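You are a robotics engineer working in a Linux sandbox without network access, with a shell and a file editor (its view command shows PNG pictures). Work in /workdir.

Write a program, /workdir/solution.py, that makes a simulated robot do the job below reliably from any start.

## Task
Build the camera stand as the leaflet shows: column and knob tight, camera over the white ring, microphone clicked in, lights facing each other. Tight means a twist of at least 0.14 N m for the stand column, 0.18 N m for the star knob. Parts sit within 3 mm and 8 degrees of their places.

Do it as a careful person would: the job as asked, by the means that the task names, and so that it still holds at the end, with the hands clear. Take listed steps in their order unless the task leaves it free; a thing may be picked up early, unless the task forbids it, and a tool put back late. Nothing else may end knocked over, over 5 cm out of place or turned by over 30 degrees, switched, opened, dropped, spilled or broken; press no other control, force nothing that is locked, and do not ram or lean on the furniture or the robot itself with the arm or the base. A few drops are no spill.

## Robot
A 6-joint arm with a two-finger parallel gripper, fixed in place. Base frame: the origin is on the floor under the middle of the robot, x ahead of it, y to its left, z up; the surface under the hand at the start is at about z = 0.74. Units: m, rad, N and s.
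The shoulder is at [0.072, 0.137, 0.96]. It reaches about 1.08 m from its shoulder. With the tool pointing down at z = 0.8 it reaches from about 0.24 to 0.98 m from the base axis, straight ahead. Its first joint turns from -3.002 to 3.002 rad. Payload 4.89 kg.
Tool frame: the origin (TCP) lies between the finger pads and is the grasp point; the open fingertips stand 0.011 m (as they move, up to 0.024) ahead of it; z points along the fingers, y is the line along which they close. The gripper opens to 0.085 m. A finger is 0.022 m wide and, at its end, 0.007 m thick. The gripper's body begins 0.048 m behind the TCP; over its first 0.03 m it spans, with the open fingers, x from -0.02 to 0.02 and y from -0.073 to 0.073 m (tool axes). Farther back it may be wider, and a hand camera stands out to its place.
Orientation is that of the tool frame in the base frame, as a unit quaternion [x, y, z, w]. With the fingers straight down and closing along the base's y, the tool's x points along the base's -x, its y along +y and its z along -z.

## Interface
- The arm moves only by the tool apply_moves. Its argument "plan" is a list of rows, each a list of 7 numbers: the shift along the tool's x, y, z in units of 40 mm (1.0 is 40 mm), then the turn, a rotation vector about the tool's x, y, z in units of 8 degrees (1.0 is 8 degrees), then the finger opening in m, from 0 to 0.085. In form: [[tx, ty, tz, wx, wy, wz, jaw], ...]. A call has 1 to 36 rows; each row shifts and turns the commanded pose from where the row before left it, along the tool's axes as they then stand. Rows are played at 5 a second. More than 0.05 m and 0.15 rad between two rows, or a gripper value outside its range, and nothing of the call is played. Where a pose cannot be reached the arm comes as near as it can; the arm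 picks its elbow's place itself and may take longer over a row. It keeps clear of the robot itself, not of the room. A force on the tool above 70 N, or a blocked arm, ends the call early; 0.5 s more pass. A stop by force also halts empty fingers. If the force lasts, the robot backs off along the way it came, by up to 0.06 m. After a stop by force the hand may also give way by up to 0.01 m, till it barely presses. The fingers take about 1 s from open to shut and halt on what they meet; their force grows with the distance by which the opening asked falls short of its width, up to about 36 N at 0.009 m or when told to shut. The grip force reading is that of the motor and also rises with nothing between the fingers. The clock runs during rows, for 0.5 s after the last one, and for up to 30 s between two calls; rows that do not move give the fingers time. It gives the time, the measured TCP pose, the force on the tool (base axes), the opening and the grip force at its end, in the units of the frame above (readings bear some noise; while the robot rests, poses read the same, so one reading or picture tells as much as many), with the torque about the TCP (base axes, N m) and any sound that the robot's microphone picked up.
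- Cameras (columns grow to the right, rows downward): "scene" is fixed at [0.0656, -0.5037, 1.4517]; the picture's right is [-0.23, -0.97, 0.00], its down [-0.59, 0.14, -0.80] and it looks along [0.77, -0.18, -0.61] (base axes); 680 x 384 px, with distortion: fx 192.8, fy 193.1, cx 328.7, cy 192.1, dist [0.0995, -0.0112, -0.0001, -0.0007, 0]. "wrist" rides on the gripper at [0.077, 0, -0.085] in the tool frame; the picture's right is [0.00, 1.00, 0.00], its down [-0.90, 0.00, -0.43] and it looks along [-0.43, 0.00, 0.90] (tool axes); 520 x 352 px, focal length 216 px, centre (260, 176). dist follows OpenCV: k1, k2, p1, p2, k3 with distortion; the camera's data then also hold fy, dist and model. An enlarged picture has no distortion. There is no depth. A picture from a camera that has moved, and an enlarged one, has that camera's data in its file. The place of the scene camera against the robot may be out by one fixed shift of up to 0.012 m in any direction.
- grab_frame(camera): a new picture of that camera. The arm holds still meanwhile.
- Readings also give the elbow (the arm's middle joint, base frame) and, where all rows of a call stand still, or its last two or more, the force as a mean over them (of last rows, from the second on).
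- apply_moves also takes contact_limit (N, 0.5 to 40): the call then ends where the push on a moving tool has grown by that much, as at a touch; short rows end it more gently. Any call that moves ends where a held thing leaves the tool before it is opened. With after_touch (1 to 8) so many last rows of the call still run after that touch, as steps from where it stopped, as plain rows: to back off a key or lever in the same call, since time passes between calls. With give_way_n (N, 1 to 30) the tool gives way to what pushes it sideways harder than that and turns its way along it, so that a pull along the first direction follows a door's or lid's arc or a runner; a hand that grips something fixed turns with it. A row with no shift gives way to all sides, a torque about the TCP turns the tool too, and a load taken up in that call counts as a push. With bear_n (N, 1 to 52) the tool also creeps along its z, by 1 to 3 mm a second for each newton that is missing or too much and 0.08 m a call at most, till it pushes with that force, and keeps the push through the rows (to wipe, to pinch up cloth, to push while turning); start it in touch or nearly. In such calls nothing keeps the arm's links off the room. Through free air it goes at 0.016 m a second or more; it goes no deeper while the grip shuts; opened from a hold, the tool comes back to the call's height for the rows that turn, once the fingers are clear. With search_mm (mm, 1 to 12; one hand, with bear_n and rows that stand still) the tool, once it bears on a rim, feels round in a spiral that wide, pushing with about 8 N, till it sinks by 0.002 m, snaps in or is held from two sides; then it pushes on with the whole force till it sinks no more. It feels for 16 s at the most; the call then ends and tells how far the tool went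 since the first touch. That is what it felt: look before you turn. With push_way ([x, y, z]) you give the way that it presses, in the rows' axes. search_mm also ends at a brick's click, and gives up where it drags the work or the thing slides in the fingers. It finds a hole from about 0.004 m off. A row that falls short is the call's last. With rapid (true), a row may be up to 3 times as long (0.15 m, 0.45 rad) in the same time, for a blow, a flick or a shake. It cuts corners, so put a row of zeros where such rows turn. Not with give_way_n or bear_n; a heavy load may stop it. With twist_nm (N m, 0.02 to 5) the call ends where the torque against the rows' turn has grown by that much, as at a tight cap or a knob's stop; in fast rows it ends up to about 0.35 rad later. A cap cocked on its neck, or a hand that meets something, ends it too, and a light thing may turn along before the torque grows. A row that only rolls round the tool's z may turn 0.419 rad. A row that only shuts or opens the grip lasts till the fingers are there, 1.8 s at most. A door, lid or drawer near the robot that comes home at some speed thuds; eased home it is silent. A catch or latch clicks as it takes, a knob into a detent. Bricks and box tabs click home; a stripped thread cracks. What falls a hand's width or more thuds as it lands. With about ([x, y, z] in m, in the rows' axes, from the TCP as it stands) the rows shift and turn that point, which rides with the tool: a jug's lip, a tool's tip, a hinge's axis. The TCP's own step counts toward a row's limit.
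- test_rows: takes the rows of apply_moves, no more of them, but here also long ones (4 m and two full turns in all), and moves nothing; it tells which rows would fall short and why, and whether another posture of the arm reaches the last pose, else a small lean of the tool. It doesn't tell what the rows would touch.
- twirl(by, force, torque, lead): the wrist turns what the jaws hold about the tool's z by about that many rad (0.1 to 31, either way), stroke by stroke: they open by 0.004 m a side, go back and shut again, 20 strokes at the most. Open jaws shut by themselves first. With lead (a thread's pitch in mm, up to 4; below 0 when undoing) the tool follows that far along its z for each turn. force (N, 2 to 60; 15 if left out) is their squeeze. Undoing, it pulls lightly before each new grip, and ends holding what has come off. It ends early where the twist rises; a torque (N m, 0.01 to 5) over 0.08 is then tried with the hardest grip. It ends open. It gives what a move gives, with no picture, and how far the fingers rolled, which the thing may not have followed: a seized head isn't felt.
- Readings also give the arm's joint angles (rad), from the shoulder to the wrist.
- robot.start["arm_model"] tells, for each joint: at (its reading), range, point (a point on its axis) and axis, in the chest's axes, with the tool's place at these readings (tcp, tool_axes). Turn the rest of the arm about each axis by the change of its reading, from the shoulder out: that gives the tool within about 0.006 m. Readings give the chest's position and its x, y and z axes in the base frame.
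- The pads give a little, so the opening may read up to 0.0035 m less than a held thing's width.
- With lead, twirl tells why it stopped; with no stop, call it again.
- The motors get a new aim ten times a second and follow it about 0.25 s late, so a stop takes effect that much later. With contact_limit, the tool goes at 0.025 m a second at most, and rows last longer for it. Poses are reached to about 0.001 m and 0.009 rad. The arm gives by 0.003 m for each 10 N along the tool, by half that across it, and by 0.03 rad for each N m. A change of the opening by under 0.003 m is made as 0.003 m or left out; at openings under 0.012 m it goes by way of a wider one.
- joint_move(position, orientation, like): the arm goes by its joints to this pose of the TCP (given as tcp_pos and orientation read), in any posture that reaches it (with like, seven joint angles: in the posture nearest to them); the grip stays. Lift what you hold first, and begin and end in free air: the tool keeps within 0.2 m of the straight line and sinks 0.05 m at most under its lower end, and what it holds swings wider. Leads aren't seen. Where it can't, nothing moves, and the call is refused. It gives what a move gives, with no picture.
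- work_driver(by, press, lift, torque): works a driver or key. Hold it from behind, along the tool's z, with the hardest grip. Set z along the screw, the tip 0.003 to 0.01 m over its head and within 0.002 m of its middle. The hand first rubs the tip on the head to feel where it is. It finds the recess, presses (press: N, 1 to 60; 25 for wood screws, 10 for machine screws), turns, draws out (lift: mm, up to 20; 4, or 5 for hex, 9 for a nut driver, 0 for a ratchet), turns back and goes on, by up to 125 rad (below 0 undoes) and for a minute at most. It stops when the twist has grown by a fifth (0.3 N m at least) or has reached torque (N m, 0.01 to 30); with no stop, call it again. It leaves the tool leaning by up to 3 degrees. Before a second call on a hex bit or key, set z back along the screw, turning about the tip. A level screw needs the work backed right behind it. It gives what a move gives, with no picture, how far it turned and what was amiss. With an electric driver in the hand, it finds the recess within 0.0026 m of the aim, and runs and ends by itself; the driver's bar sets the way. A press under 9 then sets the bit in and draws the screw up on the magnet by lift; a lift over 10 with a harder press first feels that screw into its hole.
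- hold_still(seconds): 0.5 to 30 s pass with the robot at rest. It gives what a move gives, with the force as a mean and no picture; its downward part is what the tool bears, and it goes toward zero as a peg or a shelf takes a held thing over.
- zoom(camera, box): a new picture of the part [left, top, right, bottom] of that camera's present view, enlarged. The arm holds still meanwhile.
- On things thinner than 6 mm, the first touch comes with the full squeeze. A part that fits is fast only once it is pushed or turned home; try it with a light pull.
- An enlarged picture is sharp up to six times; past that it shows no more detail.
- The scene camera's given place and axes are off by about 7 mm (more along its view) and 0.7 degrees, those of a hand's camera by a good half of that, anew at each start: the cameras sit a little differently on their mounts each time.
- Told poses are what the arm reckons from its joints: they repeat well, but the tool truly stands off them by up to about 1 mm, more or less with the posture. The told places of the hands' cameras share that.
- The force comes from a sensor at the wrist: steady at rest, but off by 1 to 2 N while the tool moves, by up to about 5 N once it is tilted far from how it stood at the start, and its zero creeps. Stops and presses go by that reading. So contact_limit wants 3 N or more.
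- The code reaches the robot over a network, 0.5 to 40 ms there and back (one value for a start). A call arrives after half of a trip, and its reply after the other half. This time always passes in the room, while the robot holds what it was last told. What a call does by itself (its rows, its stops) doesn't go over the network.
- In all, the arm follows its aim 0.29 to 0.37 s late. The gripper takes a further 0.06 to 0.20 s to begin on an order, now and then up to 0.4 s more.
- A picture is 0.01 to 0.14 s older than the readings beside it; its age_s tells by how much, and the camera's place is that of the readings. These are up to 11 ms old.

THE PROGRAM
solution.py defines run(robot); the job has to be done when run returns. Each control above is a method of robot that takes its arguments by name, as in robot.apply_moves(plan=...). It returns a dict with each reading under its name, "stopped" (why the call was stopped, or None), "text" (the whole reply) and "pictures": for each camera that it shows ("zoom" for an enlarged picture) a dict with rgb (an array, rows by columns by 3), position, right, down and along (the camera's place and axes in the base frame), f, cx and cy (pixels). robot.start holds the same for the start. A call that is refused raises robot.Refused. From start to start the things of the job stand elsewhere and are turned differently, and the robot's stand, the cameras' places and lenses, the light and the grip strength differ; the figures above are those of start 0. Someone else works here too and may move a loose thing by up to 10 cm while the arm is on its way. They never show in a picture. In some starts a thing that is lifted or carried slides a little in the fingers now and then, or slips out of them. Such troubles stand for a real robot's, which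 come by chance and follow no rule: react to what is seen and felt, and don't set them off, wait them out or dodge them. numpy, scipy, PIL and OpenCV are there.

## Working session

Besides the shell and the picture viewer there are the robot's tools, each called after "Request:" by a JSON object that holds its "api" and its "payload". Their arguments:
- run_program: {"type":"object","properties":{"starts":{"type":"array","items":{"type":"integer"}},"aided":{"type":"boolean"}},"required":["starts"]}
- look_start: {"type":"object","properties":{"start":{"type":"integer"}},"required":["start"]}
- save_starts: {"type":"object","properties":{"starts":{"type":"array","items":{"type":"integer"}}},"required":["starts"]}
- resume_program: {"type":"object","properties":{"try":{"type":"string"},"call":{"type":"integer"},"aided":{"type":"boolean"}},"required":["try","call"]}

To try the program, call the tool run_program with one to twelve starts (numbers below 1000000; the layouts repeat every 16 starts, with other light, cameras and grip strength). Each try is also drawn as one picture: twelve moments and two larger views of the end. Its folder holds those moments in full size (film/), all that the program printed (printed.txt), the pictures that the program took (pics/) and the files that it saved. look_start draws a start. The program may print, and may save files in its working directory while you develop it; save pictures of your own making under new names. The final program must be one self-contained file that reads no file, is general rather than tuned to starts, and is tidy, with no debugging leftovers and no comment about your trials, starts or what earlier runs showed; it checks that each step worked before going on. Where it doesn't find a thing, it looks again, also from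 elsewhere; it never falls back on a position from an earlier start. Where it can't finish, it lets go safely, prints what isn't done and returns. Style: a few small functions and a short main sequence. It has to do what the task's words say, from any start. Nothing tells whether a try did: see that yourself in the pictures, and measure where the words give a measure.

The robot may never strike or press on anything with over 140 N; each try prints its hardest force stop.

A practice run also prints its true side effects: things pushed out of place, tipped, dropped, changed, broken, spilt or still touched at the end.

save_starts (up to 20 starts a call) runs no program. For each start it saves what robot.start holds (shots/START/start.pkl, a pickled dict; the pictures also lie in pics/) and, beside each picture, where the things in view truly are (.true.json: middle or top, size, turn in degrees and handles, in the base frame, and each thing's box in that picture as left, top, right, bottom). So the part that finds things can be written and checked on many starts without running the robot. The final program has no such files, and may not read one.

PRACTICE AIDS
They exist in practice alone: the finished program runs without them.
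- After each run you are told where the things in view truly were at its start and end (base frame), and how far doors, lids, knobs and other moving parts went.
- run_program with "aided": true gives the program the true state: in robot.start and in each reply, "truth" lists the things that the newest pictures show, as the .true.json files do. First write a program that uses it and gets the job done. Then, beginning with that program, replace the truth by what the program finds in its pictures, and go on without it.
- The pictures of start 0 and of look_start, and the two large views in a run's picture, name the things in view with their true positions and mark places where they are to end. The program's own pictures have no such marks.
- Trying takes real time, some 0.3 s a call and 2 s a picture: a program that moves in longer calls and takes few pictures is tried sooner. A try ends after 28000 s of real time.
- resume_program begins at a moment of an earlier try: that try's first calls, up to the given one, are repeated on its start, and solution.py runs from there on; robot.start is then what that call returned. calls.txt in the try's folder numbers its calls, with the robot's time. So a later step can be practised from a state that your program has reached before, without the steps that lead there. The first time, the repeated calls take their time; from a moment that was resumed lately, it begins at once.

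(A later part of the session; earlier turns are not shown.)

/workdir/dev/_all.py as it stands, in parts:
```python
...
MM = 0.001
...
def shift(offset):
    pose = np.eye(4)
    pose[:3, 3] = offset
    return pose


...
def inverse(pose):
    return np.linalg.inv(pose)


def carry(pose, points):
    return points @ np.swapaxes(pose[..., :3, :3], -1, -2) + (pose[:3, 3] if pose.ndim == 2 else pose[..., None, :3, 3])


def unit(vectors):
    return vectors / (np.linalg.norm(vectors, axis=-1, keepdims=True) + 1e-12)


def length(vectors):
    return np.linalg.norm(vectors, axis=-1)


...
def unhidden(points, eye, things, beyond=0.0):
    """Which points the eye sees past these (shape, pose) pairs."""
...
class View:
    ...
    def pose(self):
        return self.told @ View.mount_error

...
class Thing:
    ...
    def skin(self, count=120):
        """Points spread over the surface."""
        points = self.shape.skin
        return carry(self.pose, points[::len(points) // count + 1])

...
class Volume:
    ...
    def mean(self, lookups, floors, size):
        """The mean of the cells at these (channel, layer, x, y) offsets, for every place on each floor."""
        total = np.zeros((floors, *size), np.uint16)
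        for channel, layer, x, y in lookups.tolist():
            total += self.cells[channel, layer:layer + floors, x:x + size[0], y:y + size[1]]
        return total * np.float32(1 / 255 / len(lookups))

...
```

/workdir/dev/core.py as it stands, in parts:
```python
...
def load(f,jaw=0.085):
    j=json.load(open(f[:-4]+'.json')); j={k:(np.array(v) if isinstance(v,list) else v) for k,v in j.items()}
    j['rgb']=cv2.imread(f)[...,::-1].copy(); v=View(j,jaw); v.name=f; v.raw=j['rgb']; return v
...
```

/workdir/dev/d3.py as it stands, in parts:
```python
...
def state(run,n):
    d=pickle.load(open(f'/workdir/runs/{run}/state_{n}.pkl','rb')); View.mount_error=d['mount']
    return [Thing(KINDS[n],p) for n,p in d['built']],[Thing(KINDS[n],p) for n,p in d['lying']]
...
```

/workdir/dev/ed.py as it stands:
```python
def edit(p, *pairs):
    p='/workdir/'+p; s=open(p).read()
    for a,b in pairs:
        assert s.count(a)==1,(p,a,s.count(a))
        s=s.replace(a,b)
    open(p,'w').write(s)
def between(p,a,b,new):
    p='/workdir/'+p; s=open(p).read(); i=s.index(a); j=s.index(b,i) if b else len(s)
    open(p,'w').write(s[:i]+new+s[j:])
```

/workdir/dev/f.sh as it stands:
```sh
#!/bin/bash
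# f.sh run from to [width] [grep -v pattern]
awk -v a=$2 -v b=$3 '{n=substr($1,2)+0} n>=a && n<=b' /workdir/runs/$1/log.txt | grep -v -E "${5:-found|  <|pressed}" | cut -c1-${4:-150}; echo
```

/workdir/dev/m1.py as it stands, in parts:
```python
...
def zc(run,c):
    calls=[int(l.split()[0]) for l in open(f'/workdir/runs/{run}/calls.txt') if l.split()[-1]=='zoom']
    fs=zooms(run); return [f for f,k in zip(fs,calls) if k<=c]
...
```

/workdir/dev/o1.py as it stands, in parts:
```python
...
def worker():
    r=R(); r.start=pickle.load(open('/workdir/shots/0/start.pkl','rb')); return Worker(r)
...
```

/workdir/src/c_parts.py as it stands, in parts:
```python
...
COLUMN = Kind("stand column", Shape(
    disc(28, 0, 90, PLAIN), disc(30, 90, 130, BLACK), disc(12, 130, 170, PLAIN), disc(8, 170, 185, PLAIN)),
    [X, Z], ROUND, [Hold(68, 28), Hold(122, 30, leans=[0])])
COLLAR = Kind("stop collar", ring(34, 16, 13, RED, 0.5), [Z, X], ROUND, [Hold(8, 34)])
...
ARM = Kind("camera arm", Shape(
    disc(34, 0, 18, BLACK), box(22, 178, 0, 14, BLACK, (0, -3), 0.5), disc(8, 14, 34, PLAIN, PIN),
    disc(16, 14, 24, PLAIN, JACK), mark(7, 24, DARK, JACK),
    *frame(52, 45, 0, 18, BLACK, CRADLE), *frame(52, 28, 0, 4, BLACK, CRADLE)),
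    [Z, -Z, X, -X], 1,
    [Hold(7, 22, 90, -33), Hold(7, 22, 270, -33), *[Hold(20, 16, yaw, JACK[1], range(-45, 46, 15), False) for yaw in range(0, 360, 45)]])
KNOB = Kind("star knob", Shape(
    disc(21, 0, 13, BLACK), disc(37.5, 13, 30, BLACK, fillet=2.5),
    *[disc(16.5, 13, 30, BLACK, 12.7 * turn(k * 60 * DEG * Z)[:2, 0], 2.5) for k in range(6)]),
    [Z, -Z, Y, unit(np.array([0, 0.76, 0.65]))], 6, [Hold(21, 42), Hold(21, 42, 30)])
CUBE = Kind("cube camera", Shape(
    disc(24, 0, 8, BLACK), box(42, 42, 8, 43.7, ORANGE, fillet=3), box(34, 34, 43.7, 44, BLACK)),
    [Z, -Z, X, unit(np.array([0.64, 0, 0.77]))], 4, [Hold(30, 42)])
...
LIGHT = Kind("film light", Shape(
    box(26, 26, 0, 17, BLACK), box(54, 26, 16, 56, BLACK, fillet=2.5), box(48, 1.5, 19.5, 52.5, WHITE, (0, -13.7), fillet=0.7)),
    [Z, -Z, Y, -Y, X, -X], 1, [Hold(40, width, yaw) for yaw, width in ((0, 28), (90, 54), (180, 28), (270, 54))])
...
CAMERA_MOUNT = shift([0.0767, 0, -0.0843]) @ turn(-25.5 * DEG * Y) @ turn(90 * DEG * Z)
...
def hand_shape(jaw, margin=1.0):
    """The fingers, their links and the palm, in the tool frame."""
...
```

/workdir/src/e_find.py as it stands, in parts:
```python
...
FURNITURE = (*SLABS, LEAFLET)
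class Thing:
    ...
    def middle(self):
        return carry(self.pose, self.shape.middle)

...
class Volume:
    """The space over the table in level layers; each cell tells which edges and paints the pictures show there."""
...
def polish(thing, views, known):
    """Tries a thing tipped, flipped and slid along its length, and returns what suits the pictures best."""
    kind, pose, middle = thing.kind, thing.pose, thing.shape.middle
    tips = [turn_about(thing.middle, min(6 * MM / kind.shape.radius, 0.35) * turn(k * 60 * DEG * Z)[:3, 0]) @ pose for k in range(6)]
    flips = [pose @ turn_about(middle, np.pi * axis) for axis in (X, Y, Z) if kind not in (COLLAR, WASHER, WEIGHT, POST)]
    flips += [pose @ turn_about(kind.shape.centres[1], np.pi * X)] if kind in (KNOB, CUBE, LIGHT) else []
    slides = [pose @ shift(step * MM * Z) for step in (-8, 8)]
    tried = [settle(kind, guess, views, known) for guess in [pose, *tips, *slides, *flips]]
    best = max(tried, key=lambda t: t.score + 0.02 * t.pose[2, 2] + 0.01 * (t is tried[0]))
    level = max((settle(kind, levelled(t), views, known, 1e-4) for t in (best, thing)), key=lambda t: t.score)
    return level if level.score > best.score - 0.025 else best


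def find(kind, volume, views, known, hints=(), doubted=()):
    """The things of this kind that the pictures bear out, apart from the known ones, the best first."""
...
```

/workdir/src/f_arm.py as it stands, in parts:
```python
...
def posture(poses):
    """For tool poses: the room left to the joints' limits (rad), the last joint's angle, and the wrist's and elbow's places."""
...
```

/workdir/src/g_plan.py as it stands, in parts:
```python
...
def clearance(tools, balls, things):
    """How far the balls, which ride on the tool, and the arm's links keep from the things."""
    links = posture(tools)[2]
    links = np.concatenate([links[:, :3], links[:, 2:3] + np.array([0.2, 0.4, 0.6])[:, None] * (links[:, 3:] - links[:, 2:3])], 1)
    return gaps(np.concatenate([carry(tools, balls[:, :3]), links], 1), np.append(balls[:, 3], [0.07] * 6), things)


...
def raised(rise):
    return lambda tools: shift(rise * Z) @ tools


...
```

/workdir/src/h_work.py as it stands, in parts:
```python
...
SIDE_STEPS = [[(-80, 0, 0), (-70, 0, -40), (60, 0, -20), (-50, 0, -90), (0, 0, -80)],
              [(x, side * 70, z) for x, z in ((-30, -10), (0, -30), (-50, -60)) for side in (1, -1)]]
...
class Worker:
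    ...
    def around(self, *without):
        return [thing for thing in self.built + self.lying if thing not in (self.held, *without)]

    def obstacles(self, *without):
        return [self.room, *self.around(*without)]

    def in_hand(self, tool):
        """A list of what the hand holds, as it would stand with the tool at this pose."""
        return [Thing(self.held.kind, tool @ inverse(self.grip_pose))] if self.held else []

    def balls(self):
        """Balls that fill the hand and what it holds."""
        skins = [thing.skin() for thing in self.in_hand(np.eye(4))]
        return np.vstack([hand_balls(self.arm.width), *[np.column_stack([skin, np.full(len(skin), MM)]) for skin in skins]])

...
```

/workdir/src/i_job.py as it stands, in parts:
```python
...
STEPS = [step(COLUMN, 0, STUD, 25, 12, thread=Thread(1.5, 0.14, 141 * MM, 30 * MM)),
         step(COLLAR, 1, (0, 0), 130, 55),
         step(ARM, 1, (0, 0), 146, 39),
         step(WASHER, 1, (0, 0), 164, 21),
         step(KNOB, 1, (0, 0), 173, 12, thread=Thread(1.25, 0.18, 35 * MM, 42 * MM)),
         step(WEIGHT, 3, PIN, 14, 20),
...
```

```bash
cd /workdir; dev/f.sh 027_start36 0 330 170 "  <|pressed|lowered|searched|found (stop|brass|count|lamp|film|star|cube|micro|camera|white|cream|leaf)"
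```

```text
[22 52s] calibrated [ 0.658 -0.237  0.74 ] [0.726 0.722 0.734 0.737 0.709 0.712] [-0.9 -4.3  0.7  0.1  0.2 -0.2]
[56 121s] recalibrated [-0.9 -3.6  1.9  0.3  0.2 -0.4]
[56 121s] base base 0.59 err [0.2 1.  0. ] tilt 0v0 yaw 0.4
[56 121s] found stand column 0.62 err [-0.4  0.9 -0.4] tilt 83v84 [0.36]
[56 121s] ===== STATE 1 stand column
[57 153s] grip stand column 1.52 direct 1.52 lean 45 stop None
[68 173s] inspect stand column 0.59 err [-0.2  0.   0.1] tilt 84v84 [ 0.215 -0.889  0.447]
[68 173s] grip stand column 1.53 direct 1.53 lean 45 stop None
[71 182s] grasped 0.0279 0.028 [-1.02 -0.24  0.8 ] [-0.046 -0.147 -0.218]
[76 195s] TROUBLE the stand column slipped out of the fingers
[79 201s]    MOVED star knob [0.664, -0.497, 0.765] -130.0 52
[79 201s]    MOVED microphone [0.859, -0.478, 0.759] -179.0 91
[121 280s] perched stand column 0.06 err [  4.6 178.7 102.5] tilt 0v97 BAD
[121 280s] base base 0.59 err [0.3 0.8 0. ] tilt 0v0 yaw 0.5
[121 280s] found stand column 0.31 err [ -3.  -34.7  -4.2] tilt 90v97 BAD [0.22]
[122 313s] grip stand column 1.56 direct 1.56 lean 45 stop None
[128 321s] inspect stand column 0.19 err [ -3.5 -36.7  -5.8] tilt 90v97 BAD [-0.5 -2.1 -1.6]
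[128 321s] TROUBLE the stand column is not where it was
[171 408s] perched stand column 0.06 err [  6.8 177.5 112.3] tilt 0v97 BAD
[171 408s] base base 0.59 err [0.3 1.  0. ] tilt 0v0 yaw 0.3
[171 408s] found stand column 0.26 err [327.4 626.7 -15.4] tilt 90v97 BAD [0.25]
[172 440s] grip stand column 1.75 direct 1.75 lean 60 stop None
[184 458s] inspect stand column 0.17 err [328.2 626.5 -14.1] tilt 90v97 BAD [ 0.814 -0.206  1.311]
[184 458s] TROUBLE the stand column is not where it was
[228 544s] perched stand column 0.06 err [  5.2 178.3 103.3] tilt 0v97 BAD
[228 544s] base base 0.59 err [0.2 0.9 0. ] tilt 0v0 yaw 0.4
[228 544s] found stand column 0.38 err [ -2.2 -34.4  -3.8] tilt 87v97 BAD [0.22]
[229 576s] grip stand column 1.55 direct 1.55 lean 45 stop None
[238 588s] inspect stand column 0.17 err [ -2.6 -37.   -6.1] tilt 90v97 BAD [-0.4 -2.7 -2.2]
[238 588s] TROUBLE the stand column is not where it was
[280 672s] perched stand column 0.06 err [  4.9 178.2 103.4] tilt 0v97 BAD
[280 672s] base base 0.59 err [0.3 0.8 0. ] tilt 0v0 yaw 0.4
[280 672s] found stand column 0.61 err [-0.5  0.5 -0.4] tilt 98v97 [0.21]
[281 703s] grip stand column 1.59 direct 1.59 lean 45 stop None
[289 714s] inspect stand column 0.66 err [-0.3  0.  -0.6] tilt 97v97 [ 0.203 -0.534 -0.241]
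[289 714s] grip stand column 1.55 direct 1.55 lean 45 stop None
[293 724s] grasped 0.0276 0.028 [-1.47  0.03 -0.55] [0.008 0.224 0.196]
[302 738s] parent base 0.57 err [0.3 0.5 0. ] tilt 0v0 yaw 0.4 [ 0.044 -0.328  0.3  ] -0.0
[303 738s] held stand column 0.65 err [-0.4 -0.2  0.3] tilt 0v0 0 [0.65 0.64 0.65] [-0.491 -0.007 -0.433] [-0.004  0.173  0.004]
[304 740s] trimmed [-0.1 -0.3 19.7]
[308 748s] caught True [-1.402  1.182 -1.004] [-0.3  0.3 -3.8]
[327 773s] inspect stand column 0.68 err [-0.6  0.2  0.8] tilt 0v0 [ 0.806  0.854 -0.336]
```

```bash
cd /workdir; dev/f.sh 027_start30 612 640 190 "found|pressed" | head -30; for r in 20 21 27; do grep -A8 "STATE 2 " runs/027_start$r/log.txt | cut -c1-140; grep -m1 "found stop collar" runs/027_start$r/log.txt | cut -c1-100; grep -A12 -m1 "missed the stop" runs/027_start$r/log.txt | grep -E "collar" | cut -c1-140; done
```

```text
[613 1397s] trimmed [-0.5  0.1 30.9]
[615 1402s] lowered [ 0.9  0.2 13.8] [1.  0.1 1.1]
[616 1406s]   < {'bear_n': 9, 'give_way_n': 2} force: [0.8, 0.4, 9.9] | mean force: [0.6, 0.46, 8.42]
[617 1408s] searched [ 1.   0.1 13.7] [1.3 0.2 5.6]
[620 1412s] lowered [-1.2 -0.1 14. ] [1.7 0.7 6.7]
[623 1416s] lowered [ 1.8  0.2 13.7] [-2.6  1.3  8.2]
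[626 1421s] lowered [-0.  -0.3 13.8] [0.8 0.2 0.9]
[629 1426s] lowered [ 0.1  0.5 13.7] [ 0.2 -0.3  7.2]
[632 1430s] lowered [ 1.3 -1.  14. ] [-0.4  3.2  7.8]
[635 1435s] lowered [ 0.8  0.9 13.7] [-0.2  0.1  7.1]
[638 1439s] lowered [-1.6  0.4 13.7] [2.8 0.4 7. ]

[122 387s] ===== STATE 2 stop collar
[123 391s] grip stop collar 0.32 direct 0.32 lean 0 stop None
[135 408s] inspect stop collar 0.77 err [ 0.2  0.5 -0.8] tilt 0v0 [ 0.281 -0.139 -0.355]
[135 408s] grip stop collar 0.33 direct 0.33 lean 0 stop None
[139 419s] grasped 0.0316 0.034 [0.05 0.19 0.3 ] [ 0.378 -0.025 -0.368]
[140 420s]   < {'contact_limit': 25} force: [-0.2, 0.2, -0.5] | stopped in row 1: the held thing left the tool; the commanded pose is now th
[141 424s] TROUBLE the stop collar slipped out of the fingers
[180 500s] perched stop collar 0.09 err [-172.5 -292.6  141.6] tilt 0v0 BAD
[180 500s] base base 0.62 err [0.6 0.7 0. ] tilt 0v0 yaw 0.2
[53 119s] found stop collar 0.64 err [-0.1  0.7 -0.5] tilt 0v0 [0.11]
[124 384s] ===== STATE 2 stop collar
[125 388s] grip stop collar 0.4 direct 0.4 lean 0 stop None
[137 404s] inspect stop collar 0.68 err [ 0.5  1.3 -0.1] tilt 0v0 [0.78  0.106 0.594]
[137 404s] grip stop collar 0.31 direct 0.31 lean 0 stop None
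[141 415s] grasped 0.0 0.034 [ 0.12 -0.25  0.13] [-0.193  0.08  -0.158]
[143 421s] TROUBLE the fingers missed the stop collar
[187 501s] perched stop collar 0.11 err [  -3.1 -350.9  170. ] tilt 0v0 BAD
[187 501s] base base 0.5 err [-0.2  0.6  0. ] tilt 0v0 yaw 0.2
[187 501s] found cream board 0.63 err [-0.2  0.5  0. ] tilt 0v0 yaw 0.0 [0.38]
[57 123s] found stop collar 0.53 err [-0.3  1.2 -0.7] tilt 6v0 [0.11]
[143 421s] TROUBLE the fingers missed the stop collar
[187 501s] perched stop collar 0.11 err [  -3.1 -350.9  170. ] tilt 0v0 BAD
[187 501s] found stop collar 0.54 err [0.5 1.5 0.4] tilt 9v0 BAD [0.1]
[118 372s] ===== STATE 2 stop collar
[119 376s] grip stop collar 0.29 direct 0.29 lean 0 stop None
[127 386s] inspect stop collar 0.77 err [-0.5  0.2  0.3] tilt 0v0 [ 0.555 -0.066 -0.11 ]
[127 386s] grip stop collar 0.29 direct 0.29 lean 0 stop None
[130 395s] grasped 0.0 0.034 [0.37 0.88 0.44] [-0.016 -0.349 -0.263]
[132 401s] TROUBLE the fingers missed the stop collar
[175 480s] perched stop collar 0.1 err [  21.9 -267.3  141.8] tilt 0v0 BAD
[175 480s] base base 0.59 err [-1.1  0.6  0. ] tilt 0v0 yaw 0.1
[175 480s] found cream board 0.68 err [-1.3  0.9  0. ] tilt 0v0 yaw -0.1 [0.46]
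[56 119s] found stop collar 0.72 err [-1.1  0.3  0.4] tilt 0v0 [0.11]
[132 401s] TROUBLE the fingers missed the stop collar
[175 480s] perched stop collar 0.1 err [  21.9 -267.3  141.8] tilt 0v0 BAD
[175 480s] found stop collar 0.74 err [-0.8  0.8  0.6] tilt 0v0 [0.12]
```

```bash
cd /workdir; cat dev/o1.py dev/core.py dev/d3.py dev/m1.py dev/tl.py | head -120; ls runs/027_start36 | head; ls runs/027_start36/pics | wc -l
```

```text
from d3 import *
import core,re
class R: pass
def worker():
    r=R(); r.start=pickle.load(open('/workdir/shots/0/start.pkl','rb')); return Worker(r)
if __name__=='__main__':
  core.log=lambda *a:None
  for run in sys.argv[1:]:
    V=[load(f) for f in zooms(run)[:20]]; built,lying=state(run,1); w=worker(); w.built=built[:1]; w.room.pose=shift(built[0].pose[:3,3]); t0=time.time()
    w.built[0].pose=calibrate(*w.built[0],V[2:]); w.identify(V[8:])
    print(run,round(time.time()-t0),' '.join(f"{t.kind.name.split()[-1][:4]} {t.score:.2f}"+(lambda d:f'({d:.0f})' if d>2 else '')(min([length(t.middle-u.middle) for u in lying if u.kind is t.kind]+[.999])/MM) for t in w.lying),flush=True)
import os
os.environ['OMP_NUM_THREADS']=os.environ['OPENBLAS_NUM_THREADS']='1'
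import glob,json,sys,os,pickle,time
_src="".join(open(f).read() for f in sorted(glob.glob("/workdir/src/*.py")))+open("/workdir/dev/x_log.py").read()
open('/workdir/dev/_all.py','w').write(_src)
exec(compile(_src,'/workdir/dev/_all.py','exec'))
np.set_printoptions(precision=4,suppress=True,linewidth=200)
def load(f,jaw=0.085):
    j=json.load(open(f[:-4]+'.json')); j={k:(np.array(v) if isinstance(v,list) else v) for k,v in j.items()}
    j['rgb']=cv2.imread(f)[...,::-1].copy(); v=View(j,jaw); v.name=f; v.raw=j['rgb']; return v
def save(f,im): cv2.imwrite(f,np.ascontiguousarray(im[...,::-1]))
def tile(ims,cols):
    h=max(i.shape[0] for i in ims);w=max(i.shape[1] for i in ims)
    ims=[cv2.copyMakeBorder(i,0,h-i.shape[0],0,w-i.shape[1],0) for i in ims]
    while len(ims)%cols: ims.append(ims[0]*0)
    return np.vstack([np.hstack(ims[i:i+cols]) for i in range(0,len(ims),cols)])
def draw(view,items,sc=1,gamma=0.8,others=()):
    im=(255*(view.raw/255.)**gamma).astype(np.uint8)
    if sc!=1: im=cv2.resize(im,None,fx=sc,fy=sc,interpolation=cv2.INTER_CUBIC)
    for shape,pose in items:
        e=measure_edges(shape,pose,view,2*MM,[o for o in list(others) if o[1] is not pose])
        if e is None: continue
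        sup=(e.strength*np.exp(-0.5*(e.offsets/np.maximum(.6*MM,e.pixel)[:,None])**2)).max(1)
        for p,s in zip((view.project(e.points)[0]+.5)*sc-.5,sup):
            cv2.circle(im,tuple(int(round(x*4)) for x in p),4,(0,255,0) if s>.35 else (255,0,255),-1,cv2.LINE_AA,2)
    return im
def ortho(v,pose,w,h,res,grid=0.01,gamma=.7):
    xs=np.arange(-w,w,res);ys=np.arange(h,-h,-res)
    P=pose[:3,3]+xs[None,:,None]*pose[:3,0]+ys[:,None,None]*pose[:3,1]
    im=cv2.remap(v.raw,v.project(P)[0].astype(np.float32),None,cv2.INTER_CUBIC)
    im=(255*(im/255.)**gamma).astype(np.uint8)
    if grid:
        for k in range(-int(w/grid),int(w/grid)+1):
            for l in range(-int(h/grid),int(h/grid)+1):
                cv2.circle(im,(int(round((k*grid+w)/res)),int(round((h-l*grid)/res))),2 if k==0 or l==0 else 1,(255,0,255) if k==0 or l==0 else (0,255,0),-1)
    return im
def fitdims(make,P,poses,viewsets,free,slack=[.005]*3+[.1]*3,reaches=(4,3,2,1.5,1,1,1),mount=False):
    """make(P)->Shape ; joint fit of poses (one for each view set), dims, optionally the mount"""
    P=dict(P); poses=list(poses); n=len(poses); nf=len(free); N=6*n+nf+6
    prior=np.diag(1/np.square(list(slack)*n+[3*MM]*nf+([5*MM]*3+[.01]*3 if mount else [1e-8]*6)))
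    drift=np.zeros(N)
    for reach in reaches:
        S=make(P); found=[];Js=[]
        dS=[make({**P,k:P[k]+0.01}).solids for k in free]
        for i,(pose,views) in enumerate(zip(poses,viewsets)):
            for v in views:
                e=measure_edges(S,pose,v,reach*MM)
                if e is None: continue
                J=np.zeros((len(e.points),N)); J[:,6*i:6*i+6]=rigid_jacobian(e,carry(pose,S.middle))
                loc=carry(inverse(pose),e.points); nl=e.pulls@pose[:3,:3]
                c=np.array([s.centre for s in S.solids])[e.groups//3];h=np.array([s.half for s in S.solids])[e.groups//3]
                u=np.where(h>1e-6,(loc-c)/np.maximum(h,1e-6),0)
                for k,sol in enumerate(dS):
                    c2=np.array([s.centre for s in sol])[e.groups//3];h2=np.array([s.half for s in sol])[e.groups//3]
                    J[:,6*n+k]=(((c2-c)+u*(h2-h))*nl).sum(1)/(0.01*MM)
                J[:,-6:]=-rigid_jacobian(e,v.pose[:3,3])@np.kron(np.eye(2),v.pose[:3,:3])
                found.append(e);Js.append(J)
        st=solve(found,Js,prior,drift*0,reach*MM,max(reach/6,.25)*MM)
        for i in range(n): poses[i]=shift(st[6*i:6*i+3])@turn_about(carry(poses[i],S.middle),st[6*i+3:6*i+6])@poses[i]
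        for k,name in enumerate(free): P[name]+=st[6*n+k]/MM
        View.mount_error=View.mount_error@shift(st[-6:-3])@turn(st[-3:])
    print({k:round(float(P[k]),2) for k in free})
    return P,poses
def me(): return np.r_[View.mount_error[:3,3]/MM,Rotation.from_matrix(View.mount_error[:3,:3]).as_rotvec()/DEG]
def ps(p): return np.r_[p[:3,3],Rotation.from_matrix(p[:3,:3]).as_euler('xyz')/DEG]
from d2 import *
def zooms(run): return sorted(glob.glob(f'/workdir/runs/{run}/pics/*zoom.png'),key=lambda f:int(f.split('/')[-1].split('_')[0]))
def state(run,n):
    d=pickle.load(open(f'/workdir/runs/{run}/state_{n}.pkl','rb')); View.mount_error=d['mount']
    return [Thing(KINDS[n],p) for n,p in d['built']],[Thing(KINDS[n],p) for n,p in d['lying']]
if __name__=='__main__':
  for run in sys.argv[1:]:
    V=[load(f) for f in zooms(run)[:20]]; built,lying=state(run,1); m=View.mount_error; M=matches(V); print(run,me().round(2))
    sc=lambda:[round(float(settle(t.kind,t.pose,V[8:],[u for u in built+lying if u is not t]).score),2) for t in built+lying[:8]]
    print('   ',sc())
    for usef in (0,1):
        res=lambda x: np.concatenate([tri(V,*mm,m@shift(x[:3])@turn(x[3:6]),1+usef*x[6])[0] for mm in M]+[x[:3]*100,x[3:6]*30])
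        x=np.zeros(7); r0=np.median(abs(res(x)))
        for s in (1,.3): x=least_squares(res,x,loss='cauchy',f_scale=s,x_scale=1e-3).x
        View.mount_error=m@shift(x[:3])@turn(x[3:6]); r=res(x); print('   ',len(r),round(r0,2),round(np.median(abs(r)),2),me().round(2),round(x[6],4),sc() if not usef else '')
from d3 import *
def zc(run,c):
    calls=[int(l.split()[0]) for l in open(f'/workdir/runs/{run}/calls.txt') if l.split()[-1]=='zoom']
    fs=zooms(run); return [f for f,k in zip(fs,calls) if k<=c]
def insp(run,kind):
    return [int(re.match(r'\[(\d+)',l)[1]) for l in open(f'/workdir/runs/{run}/log.txt') if f'inspect {kind}' in l]
import re
if __name__=='__main__':
  sets=[];ims=[]
  make=lambda P: Shape(disc(P['p'],0,9,BRASS),disc(P['b'],P['b0'],33,BLACK),disc(P['h'],P['h0'],50,BLACK,fillet=P['f0']),disc(P['h'],40,P['h1'],BLACK,fillet=P['f1']))
  for run in ['024_start17','024_start23','024_start24','024_start25','024_start26','024_start31']:
    built,lying=state(run,8); mic=[t for t in lying if t.kind is MIC][0]
    V=[load(f) for f in zc(run,insp(run,'microphone')[0])[-3:]]
    t=polish(mic,V,built); res=[]
    for f0,f1 in [(4,4),(1.5,4),(2.5,5),(1.5,6),(1.5,8),(2.5,7),(3,9)]:
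        S=make(dict(p=6,b=16,b0=9,h=22,h0=32,h1=64,f0=f0,f1=f1)); p=fit(S,t.pose,V,[3*MM]*3+[.1]*3,3*MM); res.append(round(agreement(S,p,V,width=.4*MM),2))
    print(run,round(t.score,2),res)
    v=V[0]; q=v.project(t.middle)[0].astype(int); ims.append(draw(v,[t],1,.55))
  save('/workdir/pics/o.png',tile([cv2.resize(i,None,fx=.85,fy=.85) for i in ims],3))
import sys,glob,cv2,numpy as np
# tl.py run cols scale i j k ...   (indices into the run's zoom pictures)
fs=sorted(glob.glob(f'/workdir/runs/{sys.argv[1]}/pics/*zoom.png'),key=lambda f:int(f.split('/')[-1].split('_')[0])); cols=int(sys.argv[2]); sc=float(sys.argv[3])
calls=[int(l.split()[0]) for l in open(f'/workdir/runs/{sys.argv[1]}/calls.txt') if l.split()[-1]=='zoom']
ims=[]
for a in sys.argv[4:]:
    i=int(a) if a[0]!='c' else int(np.argmin(np.abs(np.array(calls)-int(a[1:]))))
    im=cv2.resize(cv2.imread(fs[i]),None,fx=sc,fy=sc,interpolation=cv2.INTER_AREA if sc<1 else cv2.INTER_CUBIC); cv2.putText(im,f'{i} c{calls[i]}',(3,14),0,.5,(0,255,255),1); ims.append(im)
while len(ims)%cols: ims.append(ims[0]*0)
cv2.imwrite('/workdir/pics/o.png',np.vstack([np.hstack(ims[i:i+cols]) for i in range(0,len(ims),cols)]))
calls.txt
film
film.png
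log.txt
pics
printed.txt
solution.py
state_1.pkl
state_10.pkl
state_11.pkl
580
```

```bash
cd /workdir; cat > dev/o2.py <<'E'
from m1 import *
from o1 import worker
import core
run='027_start36'
built,lying=state(run,1)
for c,truth_c in ((113,None),(163,None),(220,None)):
    pass
calls=[int(l.split()[0]) for l in open(f'/workdir/runs/{run}/calls.txt') if l.split()[-1]=='zoom']
print([c for c in calls if 70<c<300])
E
cd dev; python3 o2.py; cd ..; python3 dev/tl.py 027_start36 3 0.8 c124 c126 c128 c285 c287 c289; for r in 21 27 36; do grep -E "MOVED" runs/027_start$r/log.txt | cut -c1-100 | head -5; grep "stop collar" runs/027_start$r/log.txt | grep -E "found|inspect" | head -4 | cut -c1-130; done
```

```text
[79, 81, 84, 87, 89, 92, 95, 98, 101, 105, 109, 112, 115, 118, 121, 124, 126, 128, 131, 134, 136, 138, 140, 143, 146, 149, 152, 156, 160, 162, 165, 168, 171, 175, 179, 184, 186, 189, 191, 194, 197, 200, 203, 206, 209, 213, 217, 220, 223, 225, 228, 232, 235, 238, 241, 244, 247, 250, 252, 254, 257, 260, 263, 267, 270, 272, 275, 277, 280, 283, 286, 289, 297]
[57 123s] found stop collar 0.53 err [-0.3  1.2 -0.7] tilt 6v0 [0.11]
[137 404s] inspect stop collar 0.68 err [ 0.5  1.3 -0.1] tilt 0v0 [0.78  0.106 0.594]
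[187 501s] found stop collar 0.54 err [0.5 1.5 0.4] tilt 9v0 BAD [0.1]
[194 541s] inspect stop collar 0.66 err [ 0.8  0.8 -0.6] tilt 0v0 [ 0.337 -0.708 -0.924]
[235 613s]    MOVED microphone [0.867, -0.498, 0.759] -125.0 91
[56 119s] found stop collar 0.72 err [-1.1  0.3  0.4] tilt 0v0 [0.11]
[127 386s] inspect stop collar 0.77 err [-0.5  0.2  0.3] tilt 0v0 [ 0.555 -0.066 -0.11 ]
[175 480s] found stop collar 0.74 err [-0.8  0.8  0.6] tilt 0v0 [0.12]
[185 523s] inspect stop collar 0.76 err [-0.2  0.9  0.9] tilt 0v0 [0.632 0.061 0.345]
[79 201s]    MOVED star knob [0.664, -0.497, 0.765] -130.0 52
[79 201s]    MOVED microphone [0.859, -0.478, 0.759] -179.0 91
[56 121s] found stop collar 0.71 err [-0.3  0.2 -0.5] tilt 0v0 [0.11]
[121 280s] found stop collar 0.75 err [-0.2  0.1 -0.5] tilt 0v0 [0.11]
[171 408s] found stop collar 0.7 err [-0.3  0.2 -0.7] tilt 0v0 [0.13]
[228 544s] found stop collar 0.71 err [-0.2  0.  -0.4] tilt 0v0 [0.11]
```

View /workdir/pics/o.png

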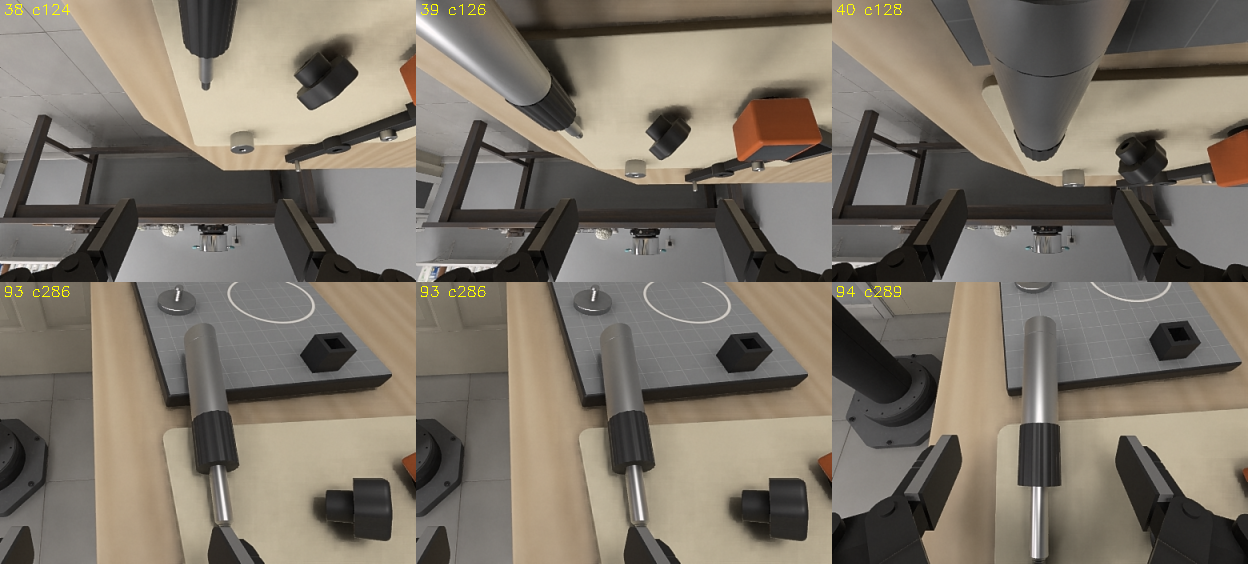

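```bash
cd /workdir; cp -r src src_v3; cat > dev/o2.py <<'E'
from m1 import *
from o1 import worker
import core
run='027_start36'
built,lying=state(run,1)
for c in (121,171,228,280):
    V=[load(f) for f in zc(run,c)[-12:]]
    vol=Volume(V,built[0].pose[:2,3]+[.1,0],(.44,.68)); known=built+[t for t in lying if t.kind in FURNITURE]
    for rests in ([X,Z],[X,unit(np.array([1,0,.12])),unit(np.array([1,0,-.12])),Z]):
        COLUMN.rests=rests; t0=time.time()
        T=find(COLUMN,vol,V,known); t=polish(T[0],V,known)
        print(c,len(rests),[round(float(u.score),2) for u in T[:3]],round(t.score,2),t.middle.round(3),t.pose[:3,2].round(2),round(time.time()-t0))
E
cd dev; python3 - <<'E'
from ed import *
edit('/workdir/src/e_find.py',("if kind in (KNOB, CUBE, LIGHT) else []","if kind in (COLUMN, KNOB, CUBE, LIGHT) else []"))
E
python3 o2.py
```

```text
121 2 [0.62, 0.32, 0.3] 0.63 [ 0.582 -0.422  0.767] [-0.08 -0.99 -0.14] 6
121 4 [0.62, 0.62, 0.32] 0.63 [ 0.582 -0.422  0.767] [-0.08 -0.99 -0.14] 9
171 2 [0.3, 0.27, 0.25] 0.3 [ 0.767 -0.644  0.763] [-0.5  -0.87 -0.  ] 8
171 4 [0.58, 0.3, 0.27] 0.58 [ 0.583 -0.422  0.768] [-0.08 -0.99 -0.14] 9
228 2 [0.3, 0.27, 0.24] 0.38 [ 0.769 -0.647  0.759] [-0.46 -0.89 -0.03] 8
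228 4 [0.61, 0.3, 0.27] 0.61 [ 0.583 -0.422  0.768] [-0.07 -0.99 -0.14] 10
280 2 [0.63, 0.33, 0.32] 0.63 [ 0.583 -0.422  0.767] [-0.08 -0.99 -0.14] 5
280 4 [0.63, 0.63, 0.33] 0.63 [ 0.583 -0.422  0.767] [-0.08 -0.99 -0.14] 10Traceback (most recent call last):
  File "<stdin>", line 2, in <module>
  File "/workdir/dev/ed.py", line 2, in edit
    p='/workdir/'+p; s=open(p).read()
                       ~~~~^^^
FileNotFoundError: [Errno 2] No such file or directory: '/workdir//workdir/src/e_find.py'
```

```bash
cd /workdir/dev; python3 - <<'E'
from d3 import *
for run,err in (('027_start21',[-3.1,-350.9]),('027_start27',[21.9,-267.3])):
    built,lying=state(run,2); c=[t for t in lying if t.kind is COLLAR][0]
    print(run,c.middle.round(3),(built[1].pose[:2,3]-np.array(err)*MM).round(3))
E
cd ..; dev/f.sh 027_start42 200 470 170 "found|  <|pressed|lowered|searched|perched|base base"
```

```text
027_start21 [0.719 0.236 0.755] [0.727 0.313]
027_start27 [0.693 0.054 0.756] [0.742 0.072]
[203 572s] parent stand column 0.7 err [-0.1  0.5 -0.2] tilt 0v0 [0.136 0.474 0.281] -0.0
[204 572s] held stop collar 0.56 err [1.3 0.6 0.4] tilt 0v2 0 [0.56 0.64 0.65] [-0.118  0.487  0.26 ] [ 0.057  0.543 -0.025]
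[206 576s] trimmed [-0.3 -0.2 62.8]
[218 598s] inspect stop collar 0.73 err [0.7 0.8 0.6] tilt 0v0 [0.443 0.625 0.052]
[218 598s] misfit [0.306 0.622 0.   ]
[218 598s] ===== STATE 3 camera arm
[219 601s] grip camera arm 1.88 direct 1.88 lean 30 stop None
[229 618s] inspect camera arm 0.74 err [0.6 0.1 0.5] tilt 17v17 yaw 0.3 [-0.448 -0.965  0.439]
[229 618s] grip camera arm 1.81 direct 1.81 lean 30 stop None
[233 629s] grasped 0.0221 0.022 [ 1.49 -0.11  1.09] [ 0.226  0.196 -0.5  ]
[239 645s]    MOVED microphone [0.818, -0.376, 0.759] -82.0 91
[242 648s] parent stand column 0.0 err [-0.2  0.5 -0.5] tilt 0v0 [0. 0. 0.] 0.0
[242 648s] TROUBLE the stand column is not where it was
[285 764s] parent stand column 0.0 err [ 0.4  0.5 -0.5] tilt 0v0 [0. 0. 0.] 0.0
[285 764s] TROUBLE the stand column is not where it was
[323 869s]    MOVED lamp post [0.874, 0.187, 0.799] -90.0 8
[323 869s] held camera arm 0.89 err [0.8 0.  0.7] tilt 0v1 yaw 0.4 0 [0.89 0.89 0.89] [-0.06   0.218  0.006] [-0.033  0.047  0.054]
[326 876s] set down [-0.2 -0.2 16. ] [ 2.  -1.1  1.2]
[329 884s] grip camera arm 0.07 direct 0.07 lean 0 stop None
[332 888s]    MOVED lamp post [0.875, 0.244, 0.798] -89.0 0
[332 888s]    MOVED film light [0.779, 0.273, 0.776] 28.0 0
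[332 888s]    MOVED film light [0.921, 0.282, 0.776] 113.0 0
[338 894s] inspect camera arm 0.43 err [-1.1  2.9 -1.2] tilt 0v28 yaw 1.2 BAD [ 5.6 -1.9 -5.5]
[338 894s] grip camera arm 0.11 direct 0.11 lean 0 stop None
[342 905s] grasped 0.0255 0.022 [ 0.1 -0.5  2.3] [-0.126  0.177 -0.146]
[352 926s] parent stand column 0.63 err [ 0.4  0.3 -0.9] tilt 0v0 [-0.583 -0.35  -0.382] -0.0
[353 926s] held camera arm 0.21 err [-1.4 -4.  -1.6] tilt 0v27 yaw 0.8 BAD 0 [0.21 0.22 0.27] [ 0.145  0.085 -0.067] [ 0.026  0.24  -0.034]
[354 931s] trimmed [ 0.5  0.1 47.5]
[429 1061s] TROUBLE the camera arm didn't go into its place
[437 1069s] parent stand column 0.65 err [ 0.4  0.5 -0.7] tilt 0v0 [ 0.036  0.228 -0.162] -0.0
[438 1069s] held camera arm 0.61 err [ 2.   0.1 -5.5] tilt 10v15 yaw -0.7 BAD 7 [0.22 0.29 0.61] [-2.3  0.8 -0.7] [  0.1 -10.1   0.3]
[440 1076s] trimmed [ 0.  -0.2 46.8]
[461 1112s] inspect camera arm 0.77 err [ 1.2  0.4 -0.2] tilt 5v5 yaw -0.3 [0.5 0.5 5.2]
[461 1112s] misfit [ 0.7 10.1  4.6]
[461 1112s] TROUBLE the camera arm doesn't sit in its place
[462 1117s] grip camera arm 0.06 direct 0.06 lean 0 stop None
```

```bash
cd /workdir; python3 dev/tl.py 027_start42 3 0.75 c237 c240 c242 c323 c334 c338
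```

```text
(no output)
```

View /workdir/pics/o.png

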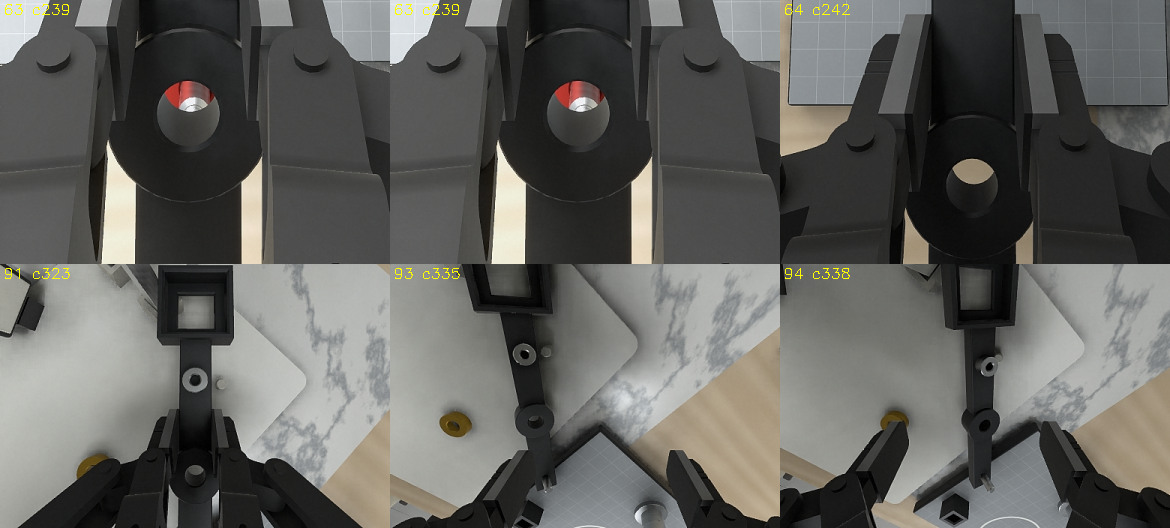

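```bash
cd /workdir/dev; cat > o3.py <<'E'
from m1 import *
from o1 import worker
run='027_start42'
built,lying=state(run,3); w=worker(); w.built=built; w.lying=lying; w.room.pose=shift(built[0].pose[:3,3])
v=load(zc(run,242)[-1],.022); tool=v.tool; w.held=[t for t in lying if t.kind is ARM][0]; w.arm.width=.022
w.grip_pose=inverse(raised(STEPS[2].depth+.02)(built[1].pose@STEPS[2].seat))@tool
print(tool, posture(tool)[:2])
thing=built[1]; point=carry(thing.pose@STEPS[2].seat,STEPS[2].depth*Z); skin=thing.skin(400); near=skin[length(skin-point)<.04]
for offsets in SIDE_STEPS:
    tools=tool@np.array([shift(np.array(o)*MM) for o in offsets])
    print(posture(tools)[0].round(2),(clearance(tools,w.balls(),w.obstacles())/MM).round(0),[round(unhidden(near,(t@CAMERA_MOUNT)[:3,3],[(hand_shape(.022),t),*w.in_hand(t),*w.around(thing)],2.5*MM).mean(),2) for t in tools])
E
python3 o3.py
```

```text
[[-0.8638  0.0349 -0.5027  0.7729]
 [ 0.0281  0.9994  0.0211 -0.1323]
 [ 0.5031  0.0041 -0.8642  0.9975]
 [ 0.      0.      0.      1.    ]] (np.float64(0.1054450012899883), np.float64(-0.2512730815536164))
[-0.25 -0.25  0.31 -0.25 -0.25] [  3.  19. 130. 130. 130.] [np.float64(0.13), np.float64(0.0), np.float64(0.0), np.float64(0.0), np.float64(0.0)]
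[-0.25 -0.25 -0.25 -0.25 -0.25 -0.25] [130.  51. 130. 130. 130. 130.] [np.float64(1.0), np.float64(1.0), np.float64(0.37), np.float64(0.37), np.float64(1.0), np.float64(1.0)]
```

```bash
cd /workdir; cat runs/02[4-7]_*/log.txt | awk '/grasped/{d=($4-$5)*1000; k=$5; if(d>-12){n[k]++; if(!(k in lo)||d<lo[k])lo[k]=d; if(!(k in hi)||d>hi[k])hi[k]=d; if(d>1)print "big",k,d}} END{for(k in n)print k,n[k],lo[k],hi[k]}'; dev/f.sh 027_start30 640 690 100 "found|pressed" | awk '{print $4,$5,$6,$7}' | tr '\n' ';'; tail -c 600 runs/027_start30/printed.txt; ls runs/027_start30 | grep -v state
```

```text
big 0.028 1.2
big 0.022 3.5
0.042 70 -0.5 0.1
0.016 9 0 0.1
0.034 75 -2.8 0.1
0.054 48 -0.1 0.4
0.064 7 0 0.1
0.028 112 -2.1 1.2
0.022 84 -0.5 3.5
0.014 61 -0.1 0.1
[ 2.4 -0.3 13.7];[-1.1 -0.5 13.5] [1.1;[-1.3 0.9 14. ];[ 2.1 -0.6 13.7];[ 2.3 0.9 13.7];[-1.7 -0.7 13.8] [2.7;[-2. 1.2 13.9] [1.3;[ 4.4 -1.3 13.5];[ 4.3 0.3 13.7];[ 1.3 -1.4 13.7];[ 0.5 1.7 13.6];[-2.8 0.4 13.6] [2.8;[ 4.8 -0.3 13.5];[ 0.2 -1.8 13.4];[-1.3 0.9 13.4] [3.1;the lamp post didn't;   ;Trouble: the stand column is not where it was.
Trouble: the lamp post didn't go into its place.
Trouble: the lamp post didn't go into its place.
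Trouble: the film light slipped out of the fingers.
calls.txt
film
film.png
log.txt
pics
printed.txt
solution.py
```

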